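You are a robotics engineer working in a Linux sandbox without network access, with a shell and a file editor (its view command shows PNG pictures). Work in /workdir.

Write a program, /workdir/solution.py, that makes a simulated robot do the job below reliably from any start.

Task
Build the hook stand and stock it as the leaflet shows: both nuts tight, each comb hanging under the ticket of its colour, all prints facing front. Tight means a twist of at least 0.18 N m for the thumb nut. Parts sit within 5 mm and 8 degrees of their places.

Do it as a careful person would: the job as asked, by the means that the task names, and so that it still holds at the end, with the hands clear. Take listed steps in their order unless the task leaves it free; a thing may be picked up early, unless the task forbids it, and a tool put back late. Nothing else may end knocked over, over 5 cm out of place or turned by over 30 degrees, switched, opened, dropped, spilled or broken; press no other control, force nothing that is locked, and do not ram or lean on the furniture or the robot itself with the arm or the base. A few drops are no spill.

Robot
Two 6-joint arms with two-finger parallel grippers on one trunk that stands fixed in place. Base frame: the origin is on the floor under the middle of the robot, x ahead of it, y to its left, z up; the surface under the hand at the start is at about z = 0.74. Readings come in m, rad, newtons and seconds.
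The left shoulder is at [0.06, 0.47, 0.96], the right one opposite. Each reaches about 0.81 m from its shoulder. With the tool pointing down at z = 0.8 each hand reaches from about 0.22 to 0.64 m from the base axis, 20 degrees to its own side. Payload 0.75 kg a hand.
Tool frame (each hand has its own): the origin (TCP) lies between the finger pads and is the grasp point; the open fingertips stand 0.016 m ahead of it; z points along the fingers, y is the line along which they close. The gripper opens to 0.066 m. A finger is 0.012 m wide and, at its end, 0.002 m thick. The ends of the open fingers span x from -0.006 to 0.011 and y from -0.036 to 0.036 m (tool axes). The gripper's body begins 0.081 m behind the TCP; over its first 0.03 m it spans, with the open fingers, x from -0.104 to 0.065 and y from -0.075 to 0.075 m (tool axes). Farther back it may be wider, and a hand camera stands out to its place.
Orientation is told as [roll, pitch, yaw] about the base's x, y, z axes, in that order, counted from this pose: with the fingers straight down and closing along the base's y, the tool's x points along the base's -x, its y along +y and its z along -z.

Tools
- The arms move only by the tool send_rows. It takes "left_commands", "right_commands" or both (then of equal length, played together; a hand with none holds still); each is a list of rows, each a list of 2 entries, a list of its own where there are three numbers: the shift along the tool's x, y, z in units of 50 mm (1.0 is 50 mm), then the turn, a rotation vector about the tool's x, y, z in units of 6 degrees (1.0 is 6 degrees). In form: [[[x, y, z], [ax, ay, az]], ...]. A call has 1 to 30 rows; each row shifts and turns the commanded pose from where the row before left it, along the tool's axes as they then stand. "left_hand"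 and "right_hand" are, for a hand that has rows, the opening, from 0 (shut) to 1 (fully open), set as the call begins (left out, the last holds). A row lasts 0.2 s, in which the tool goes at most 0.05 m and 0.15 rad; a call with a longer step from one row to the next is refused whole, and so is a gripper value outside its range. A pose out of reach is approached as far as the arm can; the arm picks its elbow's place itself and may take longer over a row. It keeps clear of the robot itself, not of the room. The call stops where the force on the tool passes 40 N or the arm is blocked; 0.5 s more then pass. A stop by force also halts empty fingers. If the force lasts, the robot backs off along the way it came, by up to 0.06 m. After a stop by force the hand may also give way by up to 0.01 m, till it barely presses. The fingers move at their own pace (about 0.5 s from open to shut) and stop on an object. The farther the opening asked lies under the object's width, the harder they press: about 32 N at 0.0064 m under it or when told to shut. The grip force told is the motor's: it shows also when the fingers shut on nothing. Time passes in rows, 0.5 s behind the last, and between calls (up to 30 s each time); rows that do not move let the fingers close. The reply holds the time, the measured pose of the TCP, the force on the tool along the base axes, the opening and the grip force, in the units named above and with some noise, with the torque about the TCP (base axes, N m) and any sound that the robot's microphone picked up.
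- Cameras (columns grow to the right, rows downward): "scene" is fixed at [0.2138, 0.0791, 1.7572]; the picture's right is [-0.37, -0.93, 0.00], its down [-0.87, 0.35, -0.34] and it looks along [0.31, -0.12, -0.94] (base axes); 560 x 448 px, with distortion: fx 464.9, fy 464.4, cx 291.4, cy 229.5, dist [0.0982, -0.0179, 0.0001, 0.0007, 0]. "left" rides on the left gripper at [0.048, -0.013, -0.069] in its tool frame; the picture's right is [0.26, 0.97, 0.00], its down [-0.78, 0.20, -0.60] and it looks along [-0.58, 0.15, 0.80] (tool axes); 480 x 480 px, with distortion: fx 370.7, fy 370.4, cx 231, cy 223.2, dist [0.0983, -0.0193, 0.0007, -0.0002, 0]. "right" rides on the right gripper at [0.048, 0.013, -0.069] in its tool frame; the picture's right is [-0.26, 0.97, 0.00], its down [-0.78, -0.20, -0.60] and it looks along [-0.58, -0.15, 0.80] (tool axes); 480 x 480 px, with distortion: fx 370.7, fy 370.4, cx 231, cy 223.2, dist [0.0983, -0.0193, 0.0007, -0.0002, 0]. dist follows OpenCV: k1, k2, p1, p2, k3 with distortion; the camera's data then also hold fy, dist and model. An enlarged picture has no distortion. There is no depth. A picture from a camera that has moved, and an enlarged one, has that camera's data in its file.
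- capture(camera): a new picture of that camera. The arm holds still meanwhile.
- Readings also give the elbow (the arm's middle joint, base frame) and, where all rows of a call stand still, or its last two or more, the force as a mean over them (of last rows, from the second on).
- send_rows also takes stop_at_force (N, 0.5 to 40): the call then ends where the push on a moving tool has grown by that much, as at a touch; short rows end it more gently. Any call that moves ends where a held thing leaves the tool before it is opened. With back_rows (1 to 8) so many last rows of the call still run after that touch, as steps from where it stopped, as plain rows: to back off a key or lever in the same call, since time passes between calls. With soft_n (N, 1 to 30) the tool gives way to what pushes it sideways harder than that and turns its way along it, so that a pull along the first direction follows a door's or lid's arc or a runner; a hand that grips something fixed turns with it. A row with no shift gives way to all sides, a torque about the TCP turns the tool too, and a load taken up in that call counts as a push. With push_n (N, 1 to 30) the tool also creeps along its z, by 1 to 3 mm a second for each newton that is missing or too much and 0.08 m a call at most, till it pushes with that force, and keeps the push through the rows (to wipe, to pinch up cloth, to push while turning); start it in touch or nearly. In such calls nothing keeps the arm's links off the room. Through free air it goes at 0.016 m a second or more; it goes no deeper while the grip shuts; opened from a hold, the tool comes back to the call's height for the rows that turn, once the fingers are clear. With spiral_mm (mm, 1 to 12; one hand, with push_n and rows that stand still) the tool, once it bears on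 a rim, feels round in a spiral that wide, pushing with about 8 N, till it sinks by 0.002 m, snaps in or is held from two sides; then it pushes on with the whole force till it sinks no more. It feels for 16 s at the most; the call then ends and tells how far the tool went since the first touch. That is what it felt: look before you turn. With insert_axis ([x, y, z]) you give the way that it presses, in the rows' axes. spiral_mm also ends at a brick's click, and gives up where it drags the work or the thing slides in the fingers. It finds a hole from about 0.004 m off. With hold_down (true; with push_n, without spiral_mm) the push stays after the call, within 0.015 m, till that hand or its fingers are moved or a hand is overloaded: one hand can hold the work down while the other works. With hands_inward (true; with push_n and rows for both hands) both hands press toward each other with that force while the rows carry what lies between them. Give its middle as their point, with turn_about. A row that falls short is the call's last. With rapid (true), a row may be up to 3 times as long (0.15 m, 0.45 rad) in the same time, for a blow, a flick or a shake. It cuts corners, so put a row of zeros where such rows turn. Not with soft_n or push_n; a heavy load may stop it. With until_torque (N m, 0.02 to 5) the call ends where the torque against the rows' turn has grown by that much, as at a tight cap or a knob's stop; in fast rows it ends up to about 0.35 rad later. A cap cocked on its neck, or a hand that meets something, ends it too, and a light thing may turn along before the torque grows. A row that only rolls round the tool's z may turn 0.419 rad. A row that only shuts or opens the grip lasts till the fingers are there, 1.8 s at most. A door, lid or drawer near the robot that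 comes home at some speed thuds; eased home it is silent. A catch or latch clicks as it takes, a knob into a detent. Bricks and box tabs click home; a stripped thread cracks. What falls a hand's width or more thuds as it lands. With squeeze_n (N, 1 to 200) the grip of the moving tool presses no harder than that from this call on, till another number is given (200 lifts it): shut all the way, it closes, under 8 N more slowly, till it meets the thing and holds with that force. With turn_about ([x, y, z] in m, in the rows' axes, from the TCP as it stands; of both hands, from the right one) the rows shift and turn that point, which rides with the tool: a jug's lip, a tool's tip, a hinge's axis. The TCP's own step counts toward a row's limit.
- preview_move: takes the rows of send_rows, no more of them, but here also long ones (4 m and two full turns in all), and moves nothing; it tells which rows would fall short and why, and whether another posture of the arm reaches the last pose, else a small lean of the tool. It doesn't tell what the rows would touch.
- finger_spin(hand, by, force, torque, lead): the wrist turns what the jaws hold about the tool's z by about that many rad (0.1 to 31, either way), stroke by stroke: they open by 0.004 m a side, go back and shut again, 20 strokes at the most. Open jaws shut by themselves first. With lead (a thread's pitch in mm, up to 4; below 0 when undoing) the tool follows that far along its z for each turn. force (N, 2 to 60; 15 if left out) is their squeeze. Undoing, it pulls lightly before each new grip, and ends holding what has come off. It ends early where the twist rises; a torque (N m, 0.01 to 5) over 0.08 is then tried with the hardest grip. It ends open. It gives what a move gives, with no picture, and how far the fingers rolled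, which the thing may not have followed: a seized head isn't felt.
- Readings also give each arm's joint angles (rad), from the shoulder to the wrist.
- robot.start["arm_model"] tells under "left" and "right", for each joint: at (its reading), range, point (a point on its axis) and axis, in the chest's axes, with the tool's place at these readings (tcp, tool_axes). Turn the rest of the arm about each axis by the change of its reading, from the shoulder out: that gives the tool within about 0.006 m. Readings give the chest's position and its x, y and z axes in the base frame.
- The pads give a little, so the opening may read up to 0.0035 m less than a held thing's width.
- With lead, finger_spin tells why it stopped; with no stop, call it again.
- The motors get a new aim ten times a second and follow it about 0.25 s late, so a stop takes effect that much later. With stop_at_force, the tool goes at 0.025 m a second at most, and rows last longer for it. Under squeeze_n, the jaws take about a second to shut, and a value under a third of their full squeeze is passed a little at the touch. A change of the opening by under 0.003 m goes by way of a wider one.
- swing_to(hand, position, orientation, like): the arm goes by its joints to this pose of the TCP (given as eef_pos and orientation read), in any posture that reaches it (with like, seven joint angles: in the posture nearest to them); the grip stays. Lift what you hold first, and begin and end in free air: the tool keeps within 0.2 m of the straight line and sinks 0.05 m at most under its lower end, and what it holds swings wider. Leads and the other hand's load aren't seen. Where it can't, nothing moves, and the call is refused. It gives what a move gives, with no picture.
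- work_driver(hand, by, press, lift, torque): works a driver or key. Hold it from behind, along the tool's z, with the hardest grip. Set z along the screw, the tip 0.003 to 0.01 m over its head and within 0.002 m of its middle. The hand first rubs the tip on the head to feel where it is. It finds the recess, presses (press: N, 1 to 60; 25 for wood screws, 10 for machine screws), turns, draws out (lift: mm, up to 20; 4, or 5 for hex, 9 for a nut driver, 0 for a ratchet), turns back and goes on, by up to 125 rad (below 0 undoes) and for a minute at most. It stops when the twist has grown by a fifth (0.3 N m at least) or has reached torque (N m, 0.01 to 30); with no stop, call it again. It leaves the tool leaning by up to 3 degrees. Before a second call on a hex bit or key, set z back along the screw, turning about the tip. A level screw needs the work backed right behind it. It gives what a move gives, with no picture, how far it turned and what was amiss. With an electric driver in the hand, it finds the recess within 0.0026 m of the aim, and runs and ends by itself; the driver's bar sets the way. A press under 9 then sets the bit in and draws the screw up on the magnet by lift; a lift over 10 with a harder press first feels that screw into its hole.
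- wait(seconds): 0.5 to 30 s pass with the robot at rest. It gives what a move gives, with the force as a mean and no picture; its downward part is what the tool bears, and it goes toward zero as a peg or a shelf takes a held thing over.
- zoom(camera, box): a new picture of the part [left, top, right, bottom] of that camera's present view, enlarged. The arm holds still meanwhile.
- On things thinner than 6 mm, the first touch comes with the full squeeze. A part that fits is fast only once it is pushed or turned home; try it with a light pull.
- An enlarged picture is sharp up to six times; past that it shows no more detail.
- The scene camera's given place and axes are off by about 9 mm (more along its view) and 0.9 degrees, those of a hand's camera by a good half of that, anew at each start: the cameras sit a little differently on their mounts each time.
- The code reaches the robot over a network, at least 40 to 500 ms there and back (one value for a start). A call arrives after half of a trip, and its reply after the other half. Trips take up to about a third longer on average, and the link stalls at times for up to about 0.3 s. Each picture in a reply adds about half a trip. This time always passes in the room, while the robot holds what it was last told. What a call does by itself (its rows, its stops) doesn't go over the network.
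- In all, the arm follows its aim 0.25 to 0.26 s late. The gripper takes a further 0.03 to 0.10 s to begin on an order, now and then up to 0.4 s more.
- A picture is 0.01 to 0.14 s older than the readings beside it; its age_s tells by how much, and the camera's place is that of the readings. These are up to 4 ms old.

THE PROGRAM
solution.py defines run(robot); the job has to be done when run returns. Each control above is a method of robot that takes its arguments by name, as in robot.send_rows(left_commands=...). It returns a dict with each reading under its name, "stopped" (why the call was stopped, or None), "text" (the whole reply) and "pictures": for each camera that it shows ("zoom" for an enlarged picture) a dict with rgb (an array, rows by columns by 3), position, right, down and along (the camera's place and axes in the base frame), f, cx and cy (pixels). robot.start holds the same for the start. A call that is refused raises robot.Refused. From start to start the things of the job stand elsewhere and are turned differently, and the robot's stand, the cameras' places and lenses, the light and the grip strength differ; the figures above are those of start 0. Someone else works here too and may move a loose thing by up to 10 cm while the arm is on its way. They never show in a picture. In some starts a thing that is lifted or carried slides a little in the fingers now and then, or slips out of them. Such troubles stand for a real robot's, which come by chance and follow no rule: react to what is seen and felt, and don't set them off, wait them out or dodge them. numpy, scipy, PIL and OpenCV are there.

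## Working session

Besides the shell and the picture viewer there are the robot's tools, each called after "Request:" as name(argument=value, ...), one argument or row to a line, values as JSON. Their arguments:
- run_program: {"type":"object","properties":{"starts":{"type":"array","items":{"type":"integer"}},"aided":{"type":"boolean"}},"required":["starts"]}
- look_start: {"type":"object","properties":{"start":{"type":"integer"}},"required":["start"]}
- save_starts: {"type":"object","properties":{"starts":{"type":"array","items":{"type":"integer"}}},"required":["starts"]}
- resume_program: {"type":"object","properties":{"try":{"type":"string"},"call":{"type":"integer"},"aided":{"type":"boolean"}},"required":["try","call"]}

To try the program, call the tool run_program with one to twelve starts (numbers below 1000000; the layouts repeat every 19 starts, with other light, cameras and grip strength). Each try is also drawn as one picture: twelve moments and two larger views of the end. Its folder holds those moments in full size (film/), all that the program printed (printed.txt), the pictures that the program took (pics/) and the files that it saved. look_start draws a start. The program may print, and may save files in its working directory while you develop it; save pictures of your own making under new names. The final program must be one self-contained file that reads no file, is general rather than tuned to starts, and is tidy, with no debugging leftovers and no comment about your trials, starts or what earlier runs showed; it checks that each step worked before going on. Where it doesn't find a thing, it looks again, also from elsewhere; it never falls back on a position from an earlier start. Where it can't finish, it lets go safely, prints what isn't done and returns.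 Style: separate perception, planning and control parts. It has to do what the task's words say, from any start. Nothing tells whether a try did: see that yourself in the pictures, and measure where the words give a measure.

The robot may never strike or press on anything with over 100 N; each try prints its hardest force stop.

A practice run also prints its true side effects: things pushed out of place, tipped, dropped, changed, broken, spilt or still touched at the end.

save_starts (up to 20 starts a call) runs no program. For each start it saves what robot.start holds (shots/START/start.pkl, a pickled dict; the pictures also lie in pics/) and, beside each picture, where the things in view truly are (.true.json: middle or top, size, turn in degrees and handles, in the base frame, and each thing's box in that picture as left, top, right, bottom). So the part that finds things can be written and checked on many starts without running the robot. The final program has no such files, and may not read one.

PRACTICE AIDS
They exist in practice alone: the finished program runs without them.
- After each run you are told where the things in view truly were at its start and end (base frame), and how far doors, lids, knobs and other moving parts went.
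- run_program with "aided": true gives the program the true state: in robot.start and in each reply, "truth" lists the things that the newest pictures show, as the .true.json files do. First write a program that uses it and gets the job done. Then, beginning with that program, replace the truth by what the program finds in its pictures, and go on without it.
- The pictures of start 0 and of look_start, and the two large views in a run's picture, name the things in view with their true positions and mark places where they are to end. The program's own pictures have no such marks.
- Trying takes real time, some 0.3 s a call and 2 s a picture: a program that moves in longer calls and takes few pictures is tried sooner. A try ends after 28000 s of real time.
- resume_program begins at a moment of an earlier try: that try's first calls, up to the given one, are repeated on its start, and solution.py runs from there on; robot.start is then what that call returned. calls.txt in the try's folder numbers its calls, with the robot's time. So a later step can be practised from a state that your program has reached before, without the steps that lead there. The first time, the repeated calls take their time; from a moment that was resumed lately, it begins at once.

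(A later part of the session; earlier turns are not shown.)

```bash
cd /workdir && cat src/e_plan.py
```

```text
# ======================================================================================
# Planning: grasps, routes for the parts, paths for the arms, places to watch from
# ======================================================================================

STANDOFF, LOOK_WIDTH = 45 * MM, 56 * MM

Grasps = namedtuple("Grasps", "poses widths costs")
# A part goes from a source to a place: the hand's pose on the part, and how wide the jaws open at either end.
Move = namedtuple("Move", "cost part arm grasp width place openings source", defaults=[None])


def back(distance):
    return pose((0, 0, -distance))


class Blocks:
    """Shapes at their places as six-sided blocks, each with the room that it wants round it."""

    def __init__(self, items):
        self.corners = np.concatenate([apply(T, shape.hulls) for shape, T, _ in items])
        self.normals = np.concatenate([shape.hull_normals @ T[:3, :3].T for shape, T, _ in items])
        self.room = np.concatenate([np.full(len(shape.hulls), room * MM) for shape, _, room in items])
        self.low, self.high = self.corners.min(1), self.corners.max(1)

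    @classmethod
    def of(cls, frames):
        return cls([(frame.shape, frame.world, 0) for frame in frames])

    def clearance(self, other, far=12 * MM):
        """The least gap to other blocks beyond the room wanted, or far if it is more than that."""
        room = self.room[:, None] + other.room
        rough = np.maximum(self.low[:, None] - other.high, other.low - self.high[:, None]).max(2)
        i, j = np.nonzero(rough - room < far)
        if not len(i):
            return far
        own, their = self.normals[i], other.normals[j]
        skew = unit(cross(own[:, :3, None], their[:, None, :3]).reshape(-1, 9, 3) + 1e-9)
        axes = np.concatenate([own, their, skew], 1).transpose(0, 2, 1)
        own, their = self.corners[i] @ axes, other.corners[j] @ axes
        gaps = np.maximum(own.min(1) - their.max(1), their.min(1) - own.max(1)).max(1)
        return min(far, (np.maximum(gaps, rough[i, j]) - room[i, j]).min())


def cheapest_way(picking, placing, tolls, ends, waits):
    """The cost and the legs (picks, place, hold) of the cheapest way from the first place to an end.

    The costs of picking and placing are given for each place and hold. With waits, the first move leads to no end.
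    """
    left = np.where(ends, 0, np.inf)
    for _ in range(2 - waits):
        left = np.where(ends, 0, tolls + (picking + (placing + left[:, None]).min(0)).min(1))
    onward, stop, legs = placing + left[:, None], 0, []
    ahead = np.where((ends & waits)[:, None], np.inf, onward)
    cost = (picking[0] + ahead.min(0)).min()
    while cost < np.inf and not ends[stop]:
        hold = (picking[stop] + ahead.min(0)).argmin()
        legs.append((1, stop, hold))
        stop, ahead = ahead[:, hold].argmin(), onward
        legs.append((0, stop, hold))
    return cost, legs


class Planner:
    """Chooses how things are to be done; it moves nothing."""
    RELAY_COST, CONTENT, MOST_CHECKS = 2.5, 4.5, 1200

    def __init__(self, world, arms, eyes):
        self.world, self.arms, self.eyes = world, arms, eyes
        self.grasp_sets, self.reserved, self.failed = {}, [], []

    def other(self, arm):
        return self.arms[1 - self.arms.index(arm)]

    def obstacles(self, *without, also=()):
        world = self.world
        things = [thing for thing in world.things() if set(without).isdisjoint(thing.chain())]
        held = [arm.held for arm in self.arms if arm.hand not in also]
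        return Blocks.of([thing for thing in things if thing not in held] + world.bounds + list(also))

    @staticmethod
    def gripper(arm, T, width, room=(6.0, 1.5)):
        fingers = [(finger.shape, T @ pose((0, sign * width / 2, 0)), room[1])
                   for finger, sign in zip(arm.fingers, (1, -1))]
        return [(arm.hand.shape, T, room[0])] + fingers

    def body(self, arm, T, width, room=(6.0, 1.5)):
        limbs = arm.links.chain(arm.calibration.true_joints(T))
        root = arm.calibration.mounts()[0]
        return self.gripper(arm, T, width, room) + [(limb.shape, root @ P, 15) for limb, P in zip(arm.limbs, limbs)]

    def grasps(self, part):
        """All poses of a hand on a part in which it touches the part with the fingertips alone."""
        if part.kind not in self.grasp_sets:
            found, blocks = [], Blocks([(part.shape, np.eye(4), 0)])
            pinch = PINCH * (UP if part.kind == "nut" else 1)
            for site, flip, angle in itertools.product(KINDS[part.kind].sites, (1, -1), range(0, 360, 10)):
                across, along = site.axis * flip, rot(site.axis * angle * DEG) @ unit(site.axis * site.axis[2] - UP)
                rotation = np.column_stack([np.cross(across, along), across, along])
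                T, width = pose(np.multiply(site.point, MM) - rotation @ pinch, rotation), site.width * MM
                trials = [(0, width + 2 * MM)] + [(d * MM, width + 10 * MM) for d in (0, 15, 30)]
                if all(Blocks(self.gripper(self.arms[0], T @ back(d), w, (5.0, 0.3))).clearance(blocks, MM) > 0
                       for d, w in trials):
                    found.append((T, width, site.cost))
            self.grasp_sets[part.kind] = Grasps(*map(np.array, zip(*found)))
        return self.grasp_sets[part.kind]

    def misgivings(self, arm, part):
        """For each grasp, its own cost and what the failures of grasps like it add."""
        grasps = self.grasps(part)
        costs = grasps.costs.copy()
        for move in self.failed:
            if move.part is part and move.arm is arm:
                costs += 1.2 * (np.abs(grasps.poses - move.grasp).max((1, 2)) < 0.2)
        return costs

    def efforts(self, arm, part, place, grasps=None):
        """For each grasp, how awkward it is to hold the part at a place; infinite where the arm cannot."""
        grasps, seat = self.grasps(part).poses if grasps is None else grasps, place.pose()
        hands = seat @ grasps
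        strain = arm.strain(np.stack([hands, hands @ back(STANDOFF), place.pose(place.length) @ grasps])).max(0)
        tilt = np.arccos(np.clip(-hands[:, 2, 2], -1, 1))
        lever = apply(seat, part.shape.balance) - hands[:, :3, 3] - hands[:, :3, :3] @ PINCH
        torque = np.abs((cross(lever, UP) * hands[:, :3, 1]).sum(1)) * KINDS[part.kind].weight / (30 * MM)
        lowest = (hands[:, 2, :3] @ arm.hand.shape.hulls.reshape(-1, 3).T).min(1) + hands[:, 2, 3]
        allowed = (strain < 1) & (tilt < 1.6) & (lowest > TABLE_HEIGHT + 6 * MM)
        if part.kind == "nut" and place.depth:
            allowed &= (grasps[:, 2, 2] < -0.99) & (arm.calibration.true_joints(hands)[:, 5] < 0)
        return np.where(allowed, 2.5 * strain ** 2 + 0.4 * tilt ** 2 + torque, np.inf)

    def room(self, arm, part, place, grasp, width, obstacles, picking):
        """What the nearness of other things costs at one end of a move, and the best opening there."""
        hand = place.pose() @ grasp
        marks = np.union1d(place.marks[1:], [place.length / 2])
        least = min(Blocks(self.body(arm, place.pose(s) @ grasp, width)).clearance(obstacles) for s in marks)
        if picking:
            looking = Blocks(self.body(arm, hand @ back(STANDOFF), max(LOOK_WIDTH, width + 10 * MM), (10.0, 5.0)))
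            least = min(least, looking.clearance(obstacles))
        options = [(np.inf, 0.0)]
        for extra, cost in ((18 * MM, 0.0), (10 * MM, 0.25)) if least > 0 else ():
            opening = min(width + extra, arm.FULL_WIDTH)
            gap = min(least, *(Blocks(self.body(arm, hand @ back(d * MM), opening)).clearance(obstacles)
                               for d in (0, 12, 28, 45)))
            if gap > 0:
                options.append((cost + 1.5 * (1 - gap / (12 * MM)) ** 2, opening))
        return min(options)

    def toll(self, part, relay, *surroundings):
        """What it costs to let a part wait in a place; a loose spot costs more, above all a cramped one."""
        if relay.depth:
            return self.RELAY_COST
        above = Blocks([(SHAPES["head room"], pose(relay.pose()[:3, 3]), 0)])
        return self.RELAY_COST + KINDS[part.kind].weight + 0.9 * any(above.clearance(near, MM) < 0 for near in surroundings)

    def journey(self, part, source, relays, goals, obstacles, later=None):
        """The first move on a part's easiest way to a goal, by up to two relays; or None.

        With later obstacles, the part is to wait at its first relay and to go on among those.
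        The room for the hand is guessed at first, and is worked out only along the way that seems best.
        """
        grasps, waits, later = self.grasps(part), later is not None, later or obstacles
        places = [source] + [place.turned(place.seat @ turn) for place in relays + goals for turn in part.turns]
        ends = np.arange(len(places)) > len(relays) * len(part.turns)
        tolls = np.repeat([self.toll(part, relay, obstacles, later) for relay in relays], len(part.turns))
        tolls = np.concatenate([[np.inf], tolls, np.zeros(ends.sum())])
        holds = list(itertools.product(self.arms, range(len(grasps.poses))))
        own = np.concatenate([self.misgivings(arm, part) for arm in self.arms])
        efforts = np.array([np.concatenate([self.efforts(arm, part, place) for arm in self.arms]) for place in places])
        rooms, openings = np.full((2, *efforts.shape), np.nan), {}
        for check in range(self.MOST_CHECKS):
            placing, picking = efforts + np.where(np.isnan(rooms), 0.15 + 0.002 * check, rooms)
            cost, legs = cheapest_way(picking + own, placing, tolls, ends, waits)
            if cost == np.inf:
                return None
            leg = next((leg for leg in [legs[0], legs[-1], *legs] if leg not in openings), None)
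            if leg is None:
                arm, k = holds[legs[0][2]]
                return Move(cost, part, arm, grasps.poses[k], grasps.widths[k], places[legs[1][1]],
                            (openings[legs[0]], openings[legs[1]]), source)
            picks, stop, (arm, k) = *leg[:2], holds[leg[2]]
            near = later if stop and (picks or ends[stop]) else obstacles
            rooms[leg], openings[leg] = self.room(arm, part, places[stop], grasps.poses[k], grasps.widths[k], near, picks)
            tolls[stop] += 0.05 * (rooms[leg] == np.inf and not ends[stop])
        return None

    def source(self, part, obstacles):
        """The place that a part must be taken from, or None if it carries something or cannot be got free.

        A loose part that lies under something is drawn out sideways first; one that is jammed is not forced.
        """
        def gaps(place):
            return np.array([Blocks([(part.shape, place.pose(s), 0)]).clearance(obstacles, MM)
                             for s in np.arange(place.length, place.depth + 5 * MM, -6 * MM)])

        source = part.place.turned(part.local)
        if self.world.load(part):
            return None
        if gaps(source).min() > -MM:
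            return source
        if not source.depth and Blocks.of([part]).clearance(obstacles, MM) < -3 * MM:
            return None
        for length in (25, 45, 70, 95) * (not source.depth):
            shifts = [about_z(bearing * DEG) @ [length, 0, 2] for bearing in range(0, 360, 30)]
            ways = [Place(source.parent, source.seat, 0, [shift, shift + 20 * UP]) for shift in shifts]
            best = max(ways, key=lambda way: gaps(way).sum())
            if gaps(best)[:5].min() > 0 and np.all(np.diff(np.minimum(gaps(best), 0)) < MM):
                return best
        return None

    def route(self, part, targets):
        """The first move on the best way of a part to one of these places, by way of others if need be; or None."""
        obstacles = self.obstacles(part)
        source = self.source(part, obstacles)
        move = source and self.journey(part, source, [], targets, obstacles)
        if source and not (move and move.cost < self.CONTENT):
            move = self.journey(part, source, self.relays(part, targets, obstacles), targets, obstacles) or move
        return move

    def relays(self, part, targets, obstacles):
        """The places, other than these targets, in which a part can wait."""
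        places = [place for place in self.world.vacancies(part.kind) if part.kind != "nut"
                  and all(gap_between(place.pose(), target.pose())[0] > 0.01 for target in targets)
                  and (place.parent is not self.world.table or part.kind == "hook")]
        return places + (self.spots(part, obstacles) if part.kind not in FLAT else [])

    def tidying(self):
        """The next move that takes a hook that lies about back to its rail, if there is one."""
        rail = [place for place in self.world.vacancies("hook") if place.parent is self.world.table]
        moves = (self.route(hook, rail) for hook in self.world.of_kind("hook") if hook.parent and not hook.place.depth)
        return next(filter(None, moves), None)

    def unloading(self, move, again):
        """Where a part that is still held after a mishap goes: to its place again, to wait, or just down."""
        part, arm = move.part, move.arm
        obstacles, grasp = self.obstacles(part), inv(part.local)
        holders = [place for place in self.world.vacancies(part.kind) if place.parent is self.world.table]
        for places in ([move.place] * again, self.relays(part, [move.place], obstacles), holders, self.spots(part, obstacles)):
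            places = [place.turned(place.seat @ turn) for place in places for turn in part.turns]
            efforts = np.array([self.efforts(arm, part, place, grasp[None])[0] for place in places])
            for k in np.argsort(efforts)[:min(30, np.isfinite(efforts).sum())]:
                cost, opening = self.room(arm, part, places[k], grasp, move.width, obstacles, False)
                if cost < np.inf:
                    return move._replace(grasp=grasp, place=places[k], openings=(opening, opening))
        raise Trouble(f"there is no place to put the {part.name} down")

    def spots(self, part, obstacles):
        """Free places on the table and the mats where a part can be set down."""
        world, found = self.world, []
        lies = [T for T in part.lies if tilt_of(T) < (0.01 if part.kind != "hook" else 1.6)]
        lies = lies if part.kind not in FLAT else [np.eye(4)]
        yaws, step = {"bar": ((0, 90), 35), "hook": (range(0, 360, 45), 60)}.get(part.kind, ((0,), 45))
        across = [*range(-5, 470, step), *range(-5 - step, -440, -step), -458, 470]
        along = [*range(-136, 130, step), *(-125, -114) * (part.kind == "nut")]
        for x, y, yaw, lie in itertools.product(along, across, yaws, lies):
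            T = world.table.world @ at(x, y, 0, yaw) @ lie
            corners = apply(T, part.shape.bounds)
            middle = corners.mean(0)
            corners += unit(corners - middle) * 10 * MM
            grounds = [world.ground(corner) for corner in corners]
< truncated lines 261-300 >
...  self.reserved = [swept]
        for part in filter(in_the_way, stuck):
            raise Trouble(f"the {part.name} cannot be put out of the base's way")
        self.reserved = []
        return None

    def base_goal(self):
        """Where the stand faces the robot with all its places in reach of the hands."""
        x, y, _ = apply(inv(self.world.table.world), [0.38, 0.0, TABLE_HEIGHT]) / MM
        return self.world.table.world @ at(max(x, TABLE_FRONT + 80), np.clip(y, MATS_Y[1][1] + 186, MATS_Y[0][0] - 186))

    def base_way(self):
        """Poses that lead the base to its goal. A wide turn is made midway between the mats.

        Half a turn goes the way round in which the arm that has farther to reach ends up with the nearer end.
        """
        start, goal = self.world.base.world, self.base_goal()
        yaw, turn = yaw_of(start), wrap(yaw_of(goal) - yaw_of(start))
        stops = [(*start[:2, 3], yaw), (*goal[:2, 3], yaw + turn)]
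        if abs(turn) > 25 * DEG:
            x, y, _ = apply(self.world.table.world, np.array([8, (MATS_Y[0][0] + MATS_Y[1][1]) / 2, 0]) * MM)
            if abs(turn) > 160 * DEG and turn * y < 0:
                turn -= np.sign(turn) * 2 * np.pi
            stops[1:] = [(x, y, yaw), (x, y, yaw + turn), (*goal[:2, 3], yaw + turn)]
        way = stops[:1]
        for first, last in zip(stops, stops[1:]):
            change = np.subtract(last, first)
            count = round((np.linalg.norm(change[:2]) + 0.17 * abs(change[2])) / 0.015)
            way += [first + change * (k + 1) / count for k in range(count)]
        return np.array([pose((x, y, TABLE_HEIGHT), about_z(yaw)) for x, y, yaw in way])

    def coverage(self, arm, way):
        """For each grasp on the base, its cost and how many poses of a way the arm can follow with it."""
        base = self.world.base
        hands = way[:, None] @ self.grasps(base).poses
        strain = np.maximum(arm.strain(hands), arm.strain(hands @ back(STANDOFF)))
        jumps = np.abs(np.diff(arm.calibration.true_joints(hands), axis=0, prepend=np.nan)).max(2) > 0.6
        costs = 0.5 * self.efforts(arm, base, base.place.turned(base.local)) + self.grasps(base).costs
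        return costs, np.cumprod((strain < 0.95) & ~jumps, 0).sum(0)

    def tow(self, arm, index, way, obstacles):
        """A hand's part in sliding the base, and the hand's blocks for as long as it has room on the way."""
        base, bodies = self.world.base, []
        grasp, width = self.grasps(base).poses[index], self.grasps(base).widths[index]
        with_load = Blocks.of([thing for thing in self.world.things() + self.world.bounds if thing is not base])
        cost, opening = self.room(arm, base, base.place.turned(base.local), grasp, width, with_load, True)
        for T in way if cost < np.inf else ():
            body = Blocks([item for d in (0, STANDOFF) for item in self.body(arm, T @ grasp @ back(d), opening, (10, 3))])
            if body.clearance(obstacles, MM) < 0:
                break
            bodies.append(body)
        return Move(cost, base, arm, grasp, width, base.place, (opening, opening)), bodies

    def slide(self, way):
        """The grips that take the heavy base farthest along a way, and the poses that they cover.

        The last grasp of each arm stands for none: one hand alone only draws the base nearer, by its middle.
        """
        obstacles, points = self.obstacles(self.world.base), self.grasps(self.world.base).poses[:, :2, 3]
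        (left, left_counts), (right, right_counts) = (self.coverage(arm, way) for arm in self.arms)
        costs = np.full((len(points) + 1,) * 2, np.inf)
        costs[:-1, :-1] = (left[:, None] + right + 1.0 / (np.linalg.norm(points[:, None] - points, axis=2) + 0.01)
                           + np.linalg.norm(points[:, None] + points, axis=2) / 0.12)
        costs[:-1, -1], costs[-1, :-1] = (cost + 16 + np.abs(points[:, 1]) / 0.02 for cost in (left, right))
        counts, tows = np.minimum.outer(np.append(left_counts, 5), np.append(right_counts, 5)), {}
        for _ in range(400):
            scores = np.where(counts >= min(3, len(way)), costs - 0.4 * counts, np.inf)
            pair = np.unravel_index(scores.argmin(), scores.shape)
            if scores[pair] == np.inf:
                break
            team, count = [(arm, k) for arm, k in zip(self.arms, pair) if k < len(points)], counts[pair]
            for arm, k in set(team) - set(tows):
                line = counts[k] if arm is self.arms[0] else counts[:, k]
                tows[arm, k] = self.tow(arm, k, way[:line.max()], obstacles)
                np.minimum(line, len(tows[arm, k][1]), out=line)
            if counts[pair] == count and len(team) == 2:
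                apart = [a.clearance(b, MM) > 0 for a, b in zip(*(tows[member][1] for member in team))]
                counts[pair] = np.cumprod(apart).sum()
            if counts[pair] == count:
                return [tows[member][0] for member in team], way[:count]
        raise Trouble("there is no way to slide the base")

    def posture(self, arm, joints, width):
        """An arm on its way, with what it holds."""
        upper, fore, T = arm.calibration.chain(joints)
        items = self.gripper(arm, T, width, (6.0, 3.0)) + [(limb.shape, P, 15) for limb, P in zip(arm.limbs, (upper, fore))]
        return Blocks(items + ([(arm.held.shape, T @ arm.held.local, 4)] if arm.held else []))

    def path(self, arm, goal, width, margin):
        """Postures that lead to the goal by straight legs, which away from the ends keep a margin; or None."""
        obstacles, ends = self.obstacles(also=self.other(arm).body), [arm.joints, goal]
        tight = [min(self.posture(arm, end, width).clearance(obstacles) - MM, 0) for end in ends]
        if tight[1] < -5 * MM:
            return None
        nodes = ends + [via for end in ends for via in self.vias(arm, end)] + [self.parking(arm)]
        marks = [apply(arm.calibration.tool(end), PINCH) for end in ends]

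        def free(a, b):
            shift, turn = gap_between(arm.links.tool(a), arm.links.tool(b))
            count = int((shift + 0.17 * turn + 0.1 * np.abs(b - a).max()) / (12 * MM)) + 2
            for share in sorted(np.linspace(0, 1, count), key=lambda share: (share * 7 + 0.5) % 1):
                joints = a + (b - a) * share
                tip = apply(arm.calibration.tool(joints), PINCH)
                need = min(margin, *(least + 0.3 * max(np.linalg.norm(tip - mark) - 15 * MM, 0)
                                      for least, mark in zip(tight, marks)))
                if self.posture(arm, joints, width).clearance(obstacles, margin + MM) < need:
                    return False
            return True

        def length(a, b):
            return 0.3 + np.abs((b - a) * [2, 2, 1.5, 0.7, 0.7, 0.7]).max()

        done, queue = set(), [(0.0, 0.0, [0])]
        while queue:
            _, cost, trail = heapq.heappop(queue)
            if trail[-1] in done or (len(trail) > 1 and not free(nodes[trail[-2]], nodes[trail[-1]])):
                continue
            if trail[-1] == 1:
                return [nodes[k] for k in trail[1:]]
            done.add(trail[-1])
            for k in set(range(len(nodes))) - done:
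                total = cost + length(nodes[trail[-1]], nodes[k])
                heapq.heappush(queue, (total + (k != 1) * length(nodes[k], goal), total, trail + [k]))
        return None

    @staticmethod
    def vias(arm, joints):
        """Postures above and behind a posture, with the hand turned the same way."""
        T = arm.calibration.tool(joints)
        inward = unit((arm.links.shoulder - T[:3, 3] + T[:3, 2] * arm.links.hand) * [1, 1, 0])
        shifts = [UP * up + inward * pull for up, pull in ((0.04, 0.005), (0.09, 0.02), (0.15, 0.05), (0.24, 0.12))]
        shifts += [-T[:3, 2] * 0.06, [-0.06, 0, 0.02], inward * 0.12 + UP * 0.06]
        vias = [arm.calibration.joints_for(shifted(T, shift)) for shift in shifts]
        return [via for via in vias if arm.links.strain(via) < 1.3 and np.abs(via - joints).max() < 1.3]

    def parking(self, arm):
        """A folded posture in which the arm hides least of the table from the scene camera."""
        spots = np.array(list(itertools.product(np.arange(0.25, 0.7, 0.04), np.arange(-0.56, 0.57, 0.04), [0.76])))
        camera, options = self.eyes.scene_camera.world, []
        seen = apply(inv(camera), spots)
        for waist in (-0.3, 0.1, 0.5, 0.9, 1.3, 1.7):
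            joints = np.array([arm.sign * waist, -0.6, 1.95, 0.0, 1.6, 0.0])
            body = [Frame("", T, None, frame.shape) for frame, T in zip(arm.body, arm.links.chain(joints))]
            hidden = (Caster(camera, body).cast(seen[:, :2] / seen[:, 2:])[0] < 8).sum()
            options.append((hidden + 3 * waist, joints))
        return min(options, key=lambda option: option[0])[1]

    def viewpoints(self, arm, point, distances, heights):
        """Poses of a hand whose camera looks at a point: the easiest one for each place of the camera."""
        found = []
        for distance, height, bearing in itertools.product(distances, heights, range(0, 360, 20)):
            along = about_z(bearing * DEG) @ about_y(height * DEG) @ X
            right = unit(np.cross(along, UP))
            camera = pose(point - along * distance, np.column_stack([right, np.cross(along, right), along]))
            hands = np.array([camera @ at(yaw=roll) for roll in range(0, 360, 30)]) @ inv(arm.camera.local)
            strain = arm.strain(hands) + 0.1 * np.abs(arm.calibration.true_joints(hands) - arm.joints).max(1)
            found += [[hands[k] for k in np.argsort(strain)[:4] if strain[k] < 0.9]]
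        return [hands for hands in found if hands]

    def inspections(self, arm):
        """Poses, well clear of all things, from which a hand's camera sees its own side of the kit in different ways."""
        obstacles, chosen = self.obstacles(also=self.other(arm).body), []
        for x, y in ((0, 290), (110, 280), (60, 120), (0, 210)):
            point = apply(self.world.table.world, np.array([x, arm.sign * y, 20]) * MM)
            hands = [T for group in self.viewpoints(arm, point, (0.27,), (45, 65)) for T in group
                     if Blocks(self.body(arm, T, arm.FULL_WIDTH, (45.0, 45.0))).clearance(obstacles, MM) > 0]
            if hands:
                postures = arm.calibration.true_joints(np.array(hands))
                known = arm.calibration.true_joints(np.array([arm.hand.world, *chosen]))
                novelty = np.linalg.norm(postures[:, None] - known, axis=2).min(1)
                chosen.append(hands[np.argmin(np.abs(novelty - 1.3) + arm.links.strain(postures))])
        return chosen

    def rounds(self, first):
        """Arms and points of the table to look at in a search, beginning with this point if there is one."""
        points = apply(self.world.table.world, np.array(list(itertools.product((-80, 130), range(-400, 500, 200), [0]))) * MM)
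        points = points[np.argsort(points[:, 1], kind="stable")]
        for point in ([] if first is None else [first]) + list(points):
            for arm in self.arms:
                if arm.sign * point[1] > -0.1:
                    yield arm, point

    def outlooks(self, arm, point, heights):
        """Poses, well clear of all things, from which a hand's camera looks at a point."""
        obstacles = self.obstacles(also=self.other(arm).body)
        for hands in self.viewpoints(arm, point, (0.28,), heights):
            yield from itertools.islice((T for T in hands if Blocks(
                self.body(arm, T, arm.FULL_WIDTH, (35.0, 35.0))).clearance(obstacles, MM) > 0), 1)

    def overlook(self, arm, point):
        """An easy pose from which a hand's camera looks down at a point as steeply as it can; or None."""
        for height in (75, 55, 38):
            if hands := list(self.outlooks(arm, point, (height,))):
                return min(hands, key=arm.strain)
        return None

    def vantage(self, arm, parts):
        """The pose from which a hand's camera shows these parts best; or None."""
        middle = np.mean([apply(part.world, part.shape.middle) for part in parts], 0)
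        fit, options = Fit([self.eyes.lenses[arm]], parts, self.eyes.scenery(), {arm.hand: doubt(1, 1)}), [(0.0, None)]
        for T in list(self.outlooks(arm, middle, (20, 40, 65))):
            with arm.imagined(T):
                fit.sample()
            options.append((sum(fit.count(part) ** 0.5 for part in parts), T))
        return max(options, key=lambda option: option[0])[1]

    def lookout(self, watcher, part, place, avoid=None):
        """Where the free hand best sees a held part at the mouth of a place; None if it may stay where it is."""
        worker, eyes = self.other(watcher), self.eyes
        hands = [place.pose(s) @ inv(part.local) for s in (0, place.length)]
        hands += [hands[0] @ back(STANDOFF)]
        busy = Blocks([item for T in hands for item in self.body(worker, T, 0.04, (12.0, 12.0))])
        obstacles, tips = self.obstacles(also=worker.body), apply(place.pose(place.depth), part.tips)
        carriers = place.parent.chain()[:-1]
        free = {part: eyes.doubt_of(part), worker.hand: doubt(2, 0.3), watcher.hand: doubt(2, 0.3)}
        free.update({carrier: eyes.doubt_of(carrier) for carrier in carriers[:1]})
        fit = Fit([], [part, *(carriers or self.world.mats)], eyes.scenery(), free, limit=80)

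        def foresee(*views):
            fit.views = views
            return fit.foresee()

        def blur(T, others=None):
            with watcher.imagined(T):
                others = foresee(eyes.lenses[worker], *eyes.foreseen(None, tips)) if others is None else others
                fit.normal = np.eye(len(others)) + 0.3 * others + foresee(*eyes.foreseen(watcher, tips))
            return np.mean([np.linalg.norm(fit.spread(part, place.parent, tip)[:3] * [1, 1, 0.5]) for tip in part.tips])

        def clear(T):
            blocks = Blocks(self.body(watcher, T, watcher.FULL_WIDTH, (22.0, 22.0)))
            return blocks.clearance(obstacles, MM) > 0 and blocks.clearance(busy, MM) > 0

        hands = [T for group in self.viewpoints(watcher, tips.mean(0), (0.2, 0.3), (12, 30, 50))
                 for T in itertools.islice(filter(clear, group), len(tips))
                 if avoid is None or gap_between(T, avoid)[0] > 0.06]
        with watcher.imagined(watcher.calibration.tool(self.parking(watcher))):
            usual = foresee(eyes.lenses[worker], *eyes.foreseen(None, tips))
        options = [(blur(T), T) for T in sorted(hands, key=lambda T: blur(T, usual))[:8]]
        if avoid is None and clear(watcher.hand.world):
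            options.append((0.8 * blur(watcher.hand.world), None))
        if not options:
            raise Trouble(f"there is no place from which to watch the {part.name}")
        return min(options, key=lambda option: option[0])[1]
```

```bash
cd /workdir && cat src/b_parts.py
```

```text
# ======================================================================================
# The kit and the grippers, in millimetres. A part's x points to the stand's back, z up.
# ======================================================================================

TABLE_HEIGHT = 0.74
ROOM_GREY = np.array([150.0, 148.0, 138.0])
BLUE, STEEL, WHITE, CHROME = (62, 108, 160), (200, 203, 200), (195, 198, 194), (155, 155, 150)
HOLDER, MAT, WOOD, BOARD = (78, 80, 80), (100, 106, 108), (205, 190, 150), (250, 228, 180)
YELLOW, RED, BLACK, PAPER = (235, 205, 40), (160, 40, 36), (46, 46, 43), (235, 232, 220)
COLOURS = {"green": (25, 125, 65), "pink": (215, 105, 150), "orange": (225, 120, 45), "purple": (115, 65, 170)}
PALETTE = (BLUE, YELLOW, RED, *COLOURS.values())

PLATE_TOP, SOCKET_TOP, GROOVE_TOP, SLOT_TOP = 14.0, 44.0, 31.6, 23.9
POST_X, POST_Y, SLOT_X = 42.8, 150.0, -61.2
POST_LENGTH, STUD_TOP, BAR_HEIGHT = 135.0, 166.0, 20.0
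NUT_HEIGHT, PITCH, THREAD_TURNS = 16.3, 1.0, 6.2
SEATS = dict(zip(COLOURS, (102.0, 34.0, -34.0, -102.0)))
RIBS = (-120, -84, -52, -16, 16, 52, 84, 120)
HOOK_FLOOR, HOOK_TOP, HOOK_LEG = 2.0, 13.1, 26.9
WIRE_Z, WIRE_BEND, WIRE_TIP = -18.8, -70.0, (-83.5, 0.0, -14.3)
CARD_HEIGHT, HOLE_LOW, HOLE_TOP = 110.0, 81.0, 92.0
COMB_X = -50.0
SIGN_LEAN = 17 * DEG  # keeps the gripper's body off the combs while the sign goes in
MAT_TOP, RAIL_X, RAIL_TOP = 6.0, -0.3, 46.1

# Places in the kit's frame, which lies on the table between the two mats.
TABLE_FRONT, TABLE_END, MAT_X, MATS_Y = -165, -500, (-110, 214.2), ((200.3, 405), (-414.7, -210.4))
UPRIGHT_HOLDERS = ((185, 245), (185, 305))
TICKET_HOLDERS = ((-5, 240), (75, 240), (-5, 310), (75, 310))
COMB_HOLDERS = ((179.8, -335), (99.8, -255), (179.8, -255), (99.8, -335))
HOOK_HOLDERS = (-233, -285, -337, -389)
PANEL_HOLDER, SIGN_HOLDER = (50, 380), (-85, 275)


def base_shape():
    plate = Solid([(x * (72.5 - cut), y * (170 - cut), z) for x in (-1, 1) for y in (-1, 1)
                   for cut, z in ((0.6, 2.5), (0, 3.1), (0, PLATE_TOP - 1.2), (1.2, PLATE_TOP))], BLUE)
    solids = [plate, box(span(58), span(155), (0, 2.5), BLACK, edges=False)]
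    for y in (POST_Y, -POST_Y):
        solids += pocket((POST_X, y), (10.45, 10.45), 3.8, (PLATE_TOP, SOCKET_TOP), (1.3, 2.4), BLUE)
    solids += pocket((POST_X, 0), (2.05, 135.7), 3.8, (PLATE_TOP, GROOVE_TOP), (1.2, 2.4), BLUE, ends=False)
    return Shape(solids + pocket((SLOT_X, 0), (2.4, 60.5), 3.9, (PLATE_TOP, SLOT_TOP), (1.4, 2.2), BLUE))


def bar_shape():
    ribs = [prism([(y - 1.5, 20), (y + 1.5, 20), (y + 1.5, 21.2), (y + 0.4, 23), (y - 0.4, 23), (y - 1.5, 21.2)],
                  0, span(9), STEEL) for y in RIBS]
    holes = [(circle(4.4, (0, y, BAR_HEIGHT))[::-1], UP, (30, 45, 60)) for y in (POST_Y, -POST_Y)]
    return Shape([box(span(9.9), span(164), (0, BAR_HEIGHT), BLUE)] + ribs, holes)


def nut_shape():
    angles = (np.arange(8) + 0.5) * np.pi / 4
    grip = prism(np.column_stack([np.cos(angles), np.sin(angles)]) * 14.1, 2, (4.3, NUT_HEIGHT), RED, smooth=np.pi)
    return Shape([grip, rod((0, 0, 0), (0, 0, 4.3), 9, RED)],
                 [(circle(3.2, (0, 0, NUT_HEIGHT), 8)[::-1], UP, (50, 25, 22))])


def hook_shape():
    legs = [prism([(side * 13.4, 0), (side * 10.4, 0), (side * 10.4, 3 - drop), (side * 12.4, -drop),
                   (side * 13.4, -drop)], 1, span(14), WHITE) for side, drop in ((-1, HOOK_LEG), (1, 12))]
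    bend = WIRE_BEND, 0, WIRE_Z
    wire = [rod((-13.4, 0, WIRE_Z), bend, 1.9, CHROME), rod(bend, WIRE_TIP, 1.9, CHROME)]
    return Shape([box(span(13.4), span(14), (0, HOOK_FLOOR), WHITE)] + legs + wire
                 + pocket((0, 0), (1.9, 10.4), 3.4, (HOOK_FLOOR, HOOK_TOP), (1.25, 2.15), WHITE))


def comb_shape(colour):
    card, knee = span(1.15), HOLE_TOP - 3
    solids = [box(card, span(26), (0, HOLE_LOW), colour), box(card, span(26), (HOLE_TOP, CARD_HEIGHT), colour),
              box((-5, -1.15), span(15), (12, 71), colour, edges=False)]
    for side in (-1, 1):
        solids.append(box(card, (side * 5.5, side * 26), (HOLE_LOW, knee), colour))
        solids.append(prism([(side * 26, knee), (side * 5.5, knee), (side * 2.5, HOLE_TOP), (side * 26, HOLE_TOP)],
                            0, card, colour))
    return Shape(solids)


def ticket_shape(colour):
    return Shape([box(span(1.4), span(23), (13.7, 41), colour), box(span(1.4), span(10), (0, 13.7), colour)])


def holder(middle, half, wall, top):
    return pocket(middle, half, wall, (MAT_TOP, top), (0.01, 0.01), HOLDER)


def left_mat_shape():
    solids = [box(MAT_X, MATS_Y[0], (0, MAT_TOP), MAT)]
    for middle in UPRIGHT_HOLDERS:
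        solids += holder(middle, (11.2, 11.2), 2.8, 26)
    for middle in TICKET_HOLDERS:
        solids += holder(middle, (2.2, 11.2), 2.7, 16.1)
    return Shape(solids + holder(SIGN_HOLDER, (2.4, 61), 2.9, 15.8) + holder(PANEL_HOLDER, (132.2, 1.9), 2.8, 32))


def right_mat_shape():
    solids = [box(MAT_X, MATS_Y[1], (0, MAT_TOP), MAT),
              box(span(9.5, RAIL_X), (-406.6, -215.3), (MAT_TOP, RAIL_TOP - 0.6), HOLDER)]
    for middle in COMB_HOLDERS:
        solids += holder(middle, (1.8, 27.2), 2.7, 21.2)
    return Shape(solids)


def finger_shape(side):
    """One finger in the tool's axes, with its tip's inner face at y = 0."""
    blade = Solid([(x, side * y, 16) for x in (-1.3, 8.7) for y in (-0.1, 1.3)]
                  + [(x, side * y, -28) for x in (-17.2, 17.4) for y in (4.4, 21.1)], BLACK)
    neck = Solid([(x, side * y, -28) for x in (-17.2, 17.4) for y in (4.4, 21.1)]
                 + [(x, side * y, -40) for x in (-22.5, 27) for y in (5.5, 26)], BLACK, edges=False)
    return Shape([blade, neck, box((-26, 27), (side * 5.5, side * 26), (-70, -40), BLACK, edges=False)])


def hand_shape(side):
    plain = {"colour": BLACK, "edges": False}
    return Shape([box((-21, 20), span(76), (-102, -68), **plain), box((-30, 30), span(42), (-102, -68), **plain),
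                  box((-36, 22), span(22), (-135, -80), **plain), box((-108, -36), span(23), (-138, -86), **plain),
                  box(span(33), span(33), (-215, -135), **plain), box((41, 66), span(13, -side * 16), (-94, -69), **plain)])


SHAPES = {
    "base": base_shape(), "bar": bar_shape(), "nut": nut_shape(), "hook": hook_shape(),
    "upright": Shape([box(span(9.95), span(9.95), (0, POST_LENGTH), STEEL),
                      rod((0, 0, POST_LENGTH), (0, 0, STUD_TOP - 1), 2.9, STEEL)]),
    "panel": Shape([box(span(1.5), span(131), (0, 132), BOARD)]),
    "sign": Shape([box(span(2), span(60), (0, 35.8), YELLOW)]),
    **{f"{name} comb": comb_shape(colour) for name, colour in COLOURS.items()},
    **{f"{name} ticket": ticket_shape(colour) for name, colour in COLOURS.items()},
    "left mat": left_mat_shape(), "right mat": right_mat_shape(),
    "left hand": hand_shape(1), "right hand": hand_shape(-1),
    "first finger": finger_shape(1), "second finger": finger_shape(-1),
    "upper arm": Shape([box((-85, 30), span(35), (-30, 335), BLACK, edges=False)]),
    "forearm": Shape([box(span(30), span(38), (-30, 330), BLACK, edges=False)]),
    "table": Shape([box((TABLE_FRONT, 470), (TABLE_END, 1200), (-30, 0), WOOD, edges=False)]),
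    "keep out": Shape([prism([(250, 0), (480, 0), (480, 290), (415, 290)], 1, (-360, 340), PAPER),
                       box((470, 520), span(900), (0, 900), PAPER), box((-200, 470), (535, 900), (0, 110), PAPER),
                       box((-200, 470), (-900, -560), (0, 110), PAPER)]),
    "head room": Shape([box(span(72), span(72), (80, 200), BLACK)]),
    "platform": Shape([box((-300, 180), span(600), (600, 835), BLACK)]),
}

X, Y = np.eye(3)[:2]
PINCH = np.array([3.2, 0.0, 11.0]) * MM

# Where the fingertips can pinch a part: the point, the line along which they close, the width there, and a cost.
Site = namedtuple("Site", "point axis width cost")
# What the job needs to know of a kind of part: its sites, the points that go in first, how many turns about z
# leave it as it is, and how much it minds being held off its balance.
Kind = namedtuple("Kind", "sites tips turns weight")
KINDS = {
    "base": Kind([Site((POST_X, y, 22), X, 11.7, 0.0) for y in (-115, -60, 0, 60, 115)]
                 + [Site((POST_X, y, 24.5), about_y(lean * DEG) @ X, 15, 1.5) for y in (-115, -60, 60, 115)
                    for lean in (-20, 20)]
                 + [Site((SLOT_X, y, 21), X, 12.6, 0.2) for y in (-45, 0, 45)]
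                 + [Site((POST_X, y, z), axis, 28.5, cost) for y in (POST_Y, -POST_Y)
                    for z, axis, cost in ((32, X, 0.0), (40.5, Y, 0.8))],
                 [(0, 170, 0), (0, -170, 0)], 1, 0.0),
    "upright": Kind([Site((0, 0, z), axis, 20, cost) for z, cost in ((122, 0.0), (100, 0.1)) for axis in (X, Y)],
                    [(0, 0, 0)], 4, 1.0),
    "panel": Kind([Site((0, y, 118), X, 3, 0.0) for y in (-50, -25, 0, 25, 50)], [(0, 131, 0), (0, -131, 0)], 1, 1.0),
    "bar": Kind([Site((0, y, 12), X, 19.8, 0.0) for y in (-34, 0, 34)], [(0, POST_Y, 0), (0, -POST_Y, 0)], 2, 1.5),
    "nut": Kind([Site((0, 0, 11.5), about_z(k * 45 * DEG) @ X, 27.5, 0.0) for k in range(4)], [(0, 0, 0)], 8, 0.0),
    "hook": Kind([Site((0, 0, -2), X, 26.8, 0.0), Site((0, 0, 9.5), Y, 27.6, 0.1)]
                 + [Site((0, y, -4), X, 26.8, 0.2) for y in (8, -8)], [(0, 14, -12), (0, -14, -12)], 1, 0.1),
    "comb": Kind([Site((0, y, 101), X, 2.3, 0.0) for y in (-15, 15)] + [Site((0, 0, 101), Y, 52, 0.6)],
                 [(0, 0, 86.5)], 1, 0.1),
    "ticket": Kind([Site((0, 0, 31), X, 2.8, 0.0), Site((0, 0, 32), Y, 46, 0.5)], [(0, 10, 0), (0, -10, 0)], 1, 0.0),
    "sign": Kind([Site((0, y, 30), X, 4, abs(y) / 60) for y in range(-44, 45, 8)], [(0, 60, 0), (0, -60, 0)], 1, 0.2),
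}
FLAT = ("panel", "comb", "ticket", "sign")


class Part(Frame):
    """A part of the kit. Its place is None while it is held or lost.

    It is seated once it was seen to sit well; a nut, once it was felt to be tight.
    """

    def __init__(self, name):
        super().__init__(name, np.eye(4), None, SHAPES[name])
        self.colour, _, self.kind = name.rpartition(" ")
        self.tips = np.array(KINDS[self.kind].tips) * MM
        self.turns = [at(yaw=360 * k / KINDS[self.kind].turns) for k in range(KINDS[self.kind].turns)]
        self.place, self.seated = None, False
        self.lies = []
        for T in sorted(self.shape.resting_poses(), key=tilt_of):
            if all((T @ turn)[2, :3] @ known[2, :3] < 0.99 for known in self.lies for turn in self.turns):
                self.lies.append(T)

    @property
    def tight(self):
        return self.kind == "nut" and self.seated


class Missing(Trouble):
    def __init__(self, part):
        super().__init__(f"the {part.name} is not where it should be")
        self.part = part


class Moved(Trouble):
    """A part was found a little way off, so the move has to be planned anew."""


class Place:
    """Where a part can sit. Its way leads from the seat into free air, in the parent's axes.

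    The part is caught as long as it is less than depth along that way; play is its room there, against a slot's.
    Where the hand cannot bring a part all the way, rest is the place that it slips into when it is let go.
    """

    def __init__(self, parent, seat, depth=0.0, way=None, colour="", play=1.0, rest=None):
        self.parent, self.seat, self.depth, self.colour, self.play = parent, seat, depth * MM, colour, play
        self.rest = rest
        self.way = np.array([(0, 0, 0), *(way or [(0, 0, depth + 20)])]) * MM
        self.marks = np.append(0, np.cumsum(np.linalg.norm(np.diff(self.way, axis=0), axis=1)))
        self.length = self.marks[-1]

    def offset(self, distance):
        """The shift from the seat at this distance along the way, in the base's axes."""
        shift = np.array([np.interp(distance, self.marks, axis) for axis in self.way.T])
        return self.parent.world[:3, :3] @ (shift + min(distance, 0) * unit(self.way[1]))

    def pose(self, distance=0.0):
        return shifted(self.parent.world @ self.seat, self.offset(distance))

    def turned(self, seat):
        """The same place for a part that sits in it like this."""
        place = copy.copy(self)
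        place.seat = seat
        return place

    def progress(self, part):
        """How far along the way the part's tips are."""
        tip, distances = part.tips.mean(0), np.arange(-0.01, self.length, 0.25 * MM)
        shift = self.parent.world[:3, :3].T @ (apply(part.world, tip) - apply(self.pose(), tip))
        way = np.column_stack([np.interp(distances, self.marks, axis) for axis in self.way.T])
        way += np.minimum(distances, 0)[:, None] * unit(self.way[1])
        return distances[np.linalg.norm(way - shift, axis=1).argmin()]

    def misfit(self, part):
        """Distance and angle between a part and the seat, in the best of its equal turns."""
        seats = [self.pose() @ turn for turn in part.turns]
        turn, seat = min(((gap_between(seat, part.world)[1], seat) for seat in seats), key=lambda entry: entry[0])
        points = part.tips if part.kind == "comb" else np.vstack([part.tips, part.shape.middle])
        return np.linalg.norm(apply(seat, points) - apply(part.world, points), axis=1).max(), turn

    def holds(self, part, slack=1.0):
        """Whether a part sits here as it should."""
        if part.kind == "nut":
            return part.tight
        shift, turn = self.misfit(part)
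        rise = abs(part.world[2, 3] - self.pose()[2, 3])
        lean = 7.5 * DEG if part.kind in ("ticket", "sign") else 6 * DEG
        return bool(shift < 4.0 * MM * slack and rise < 2.5 * MM * slack and turn < lean * slack)


class World:
    """The table with the kit on it, as far as it is known."""
    NAMES = ["base", "upright", "upright", "panel", "bar", "nut", "nut", "hook", "hook", "hook", "hook",
             *(f"{colour} {kind}" for kind in ("comb", "ticket") for colour in COLOURS), "sign"]
    STEPS = ["base", "upright", "panel", "bar", "nut", "hook", "comb", "ticket", "sign"]

    def __init__(self):
        self.table = Frame("table", pose(UP * TABLE_HEIGHT), None, SHAPES["table"])
        self.mats = [Frame(name, np.eye(4), self.table, SHAPES[name]) for name in ("left mat", "right mat")]
        self.bounds = [Frame("keep out", np.eye(4), self.table, SHAPES["keep out"]),
                       Frame("platform", np.eye(4), None, SHAPES["platform"])]
        self.parts = [Part(name) for name in self.NAMES]
        self.base = self.parts[0]

    def of_kind(self, kind):
        return [part for part in self.parts if part.kind == kind]

    def known(self):
        return [part for part in self.parts if all(link.parent for link in part.chain() if link in self.parts)]

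    def things(self):
        """All that has a known place and can be seen."""
        return [self.table] + self.mats + self.known()

    def load(self, carrier):
        return [part for part in self.parts if part.parent is carrier]

    def burden(self, part):
        """The parts that have to come off before this one can be taken out."""
        above = {"upright": "bar", "panel": "bar", "bar": "nut"}.get(part.kind) if part.parent is self.base else None
        return self.load(part) + [other for other in self.of_kind(above) if self.on_stand(other)]

    def on_stand(self, part):
        return self.base in part.chain()[1:]

    def ground(self, point):
        """The height of the table, mat or base plate under a point."""
        x, y, _ = apply(inv(self.table.world), point) / MM
        height = MAT_TOP * any(MAT_X[0] < x < MAT_X[1] and low < y < high for low, high in MATS_Y)
        if self.base.parent and (np.abs(apply(inv(self.base.world), point)) < self.base.shape.high)[:2].all():
            height = PLATE_TOP
        return TABLE_HEIGHT + height * MM

    def put(self, part, place, T=None):
        """Notes a part's place. On the stand, its axes are those of its equal turns that face the front."""
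        part.parent, part.place, part.seated = place.parent, place, False
        part.world = place.pose() if T is None else T
        if place.parent is not self.table:
            part.local = min((part.local @ turn for turn in part.turns), key=lambda local: abs(yaw_of(local)))

    def spot(self, T):
        """The place of a part that lies loose in this pose."""
        return Place(self.table, inv(self.table.world) @ T)

    def lay(self, part, T):
        self.put(part, self.spot(T))

    @staticmethod
    def settle(part):
        """A part that is seen within a hair of its seat's height rests on that seat."""
        if part.place and part.place.depth:
            rise = part.local[2, 3] - part.place.seat[2, 3]
            part.local = shifted(part.local, -UP * rise * (abs(rise) < 2 * MM))

    def lose(self, part):
        """Notes that a part's place is unknown; only the base keeps its load."""
        for other in self.load(part) if part is not self.base else ():
            self.lose(other)
        part.parent, part.place, part.seated = None, None, False

    def holders(self, kind):
        """The places in which parts of this kind come."""
        seats, depth = {
            "upright": ([at(*spot, MAT_TOP) for spot in UPRIGHT_HOLDERS], 20),
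            "panel": ([at(*PANEL_HOLDER, MAT_TOP, 90)], 26),
            "hook": ([at(RAIL_X, y, RAIL_TOP) for y in HOOK_HOLDERS], 27),
            "comb": ([at(*spot, MAT_TOP) @ pose(rotation=about_y(-1.5 * DEG)) for spot in COMB_HOLDERS], 15.2),
            "ticket": ([at(*spot, MAT_TOP) for spot in TICKET_HOLDERS], 10.1),
            "sign": ([at(*SIGN_HOLDER, MAT_TOP)], 9.8),
        }.get(kind, ([], 0))
        return [Place(self.table, seat, depth) for seat in seats]

    def targets(self, kind):
        """The places of this kind on the stand, from left to right; None where what carries them is missing."""
        base = self.base
        if kind == "sign":
            slot = Place(base, at(SLOT_X, 0, PLATE_TOP), SLOT_TOP - PLATE_TOP)
            leaning = at(SLOT_X + 0.2, 0, PLATE_TOP + 4) @ pose(rotation=about_y(-SIGN_LEAN))
            return [Place(base, leaning, 6.4, [(0, 0, 12), (-12, 0, 34)], rest=slot)]
        if kind in ("upright", "panel", "bar"):
            return {
                "upright": [Place(base, at(POST_X, y, PLATE_TOP), SOCKET_TOP - PLATE_TOP) for y in (POST_Y, -POST_Y)],
                "panel": [Place(base, at(POST_X, 0, PLATE_TOP), GROOVE_TOP - PLATE_TOP, [(0, 0, 38), (-36, 0, 42)])],
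                "bar": [Place(base, at(POST_X, 0, PLATE_TOP + POST_LENGTH), STUD_TOP - POST_LENGTH)],
            }[kind]
        carrier = {"nut": "upright", "hook": "bar", "comb": "hook", "ticket": "hook"}[kind]
        carriers = [place and self.sitting(place, carrier) for place in self.targets(carrier)]
        if kind == "nut":
            seat, depth = at(0, 0, POST_LENGTH + BAR_HEIGHT), STUD_TOP - POST_LENGTH - BAR_HEIGHT
            return [upright and Place(upright, seat, depth) for upright in carriers]
        if kind == "hook":
            way = [(0, 0, 16), (-2, 0, 24), (-2, 0, 45)]
            return [carriers[0] and Place(carriers[0], at(0, y, BAR_HEIGHT), 12, way) for y in SEATS.values()]
        if kind == "ticket":
            return [hook and Place(hook, at(0, 0, HOOK_FLOOR), HOOK_TOP - HOOK_FLOOR, colour=colour)
                    for hook, colour in zip(carriers, COLOURS)]
        seat, tip, rise = at(COMB_X, 0, WIRE_Z + 1.9 - HOLE_TOP), WIRE_TIP[0] - COMB_X, WIRE_TIP[2] - WIRE_Z
        way = [(-3, 0, 3.4), (WIRE_BEND - COMB_X, 0, 3.4), (tip, 0, 3.4 + rise), (tip - 22, 0, 3.4 + rise)]
        return [hook and Place(hook, seat, 4.6 - tip, way, colour, 2.2) for hook, colour in zip(carriers, COLOURS)]

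    def finished(self, base_pose):
        """A world like this one in which the stand is complete."""
        world = World()
        world.table.local = self.table.local
        world.lay(world.base, base_pose)
        for kind in self.STEPS[1:]:
            for part, place in zip(world.of_kind(kind), world.targets(kind)):
                world.put(part, place)
        return world

    def sitting(self, place, kind):
        """The part of this kind that was put into a place, if any."""
        for part in self.of_kind(kind):
            if part.place and part.place.depth and part.parent is place.parent:
                if gap_between(part.place.seat, place.seat)[0] < 10 * MM:
                    return part
        return None

    def home(self, place, kind):
        """The part that fills a place as it should, if any."""
        part = self.sitting(place, kind)
        return part if part and part.seated and part.colour == place.colour else None

    def vacancies(self, kind):
        """The holders and places on the stand in which no part of this kind sits."""
        places = self.holders(kind) + (self.targets(kind) if self.base.parent and kind != "base" else [])
        return [place for place in places if place and not self.sitting(place, kind)]
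```

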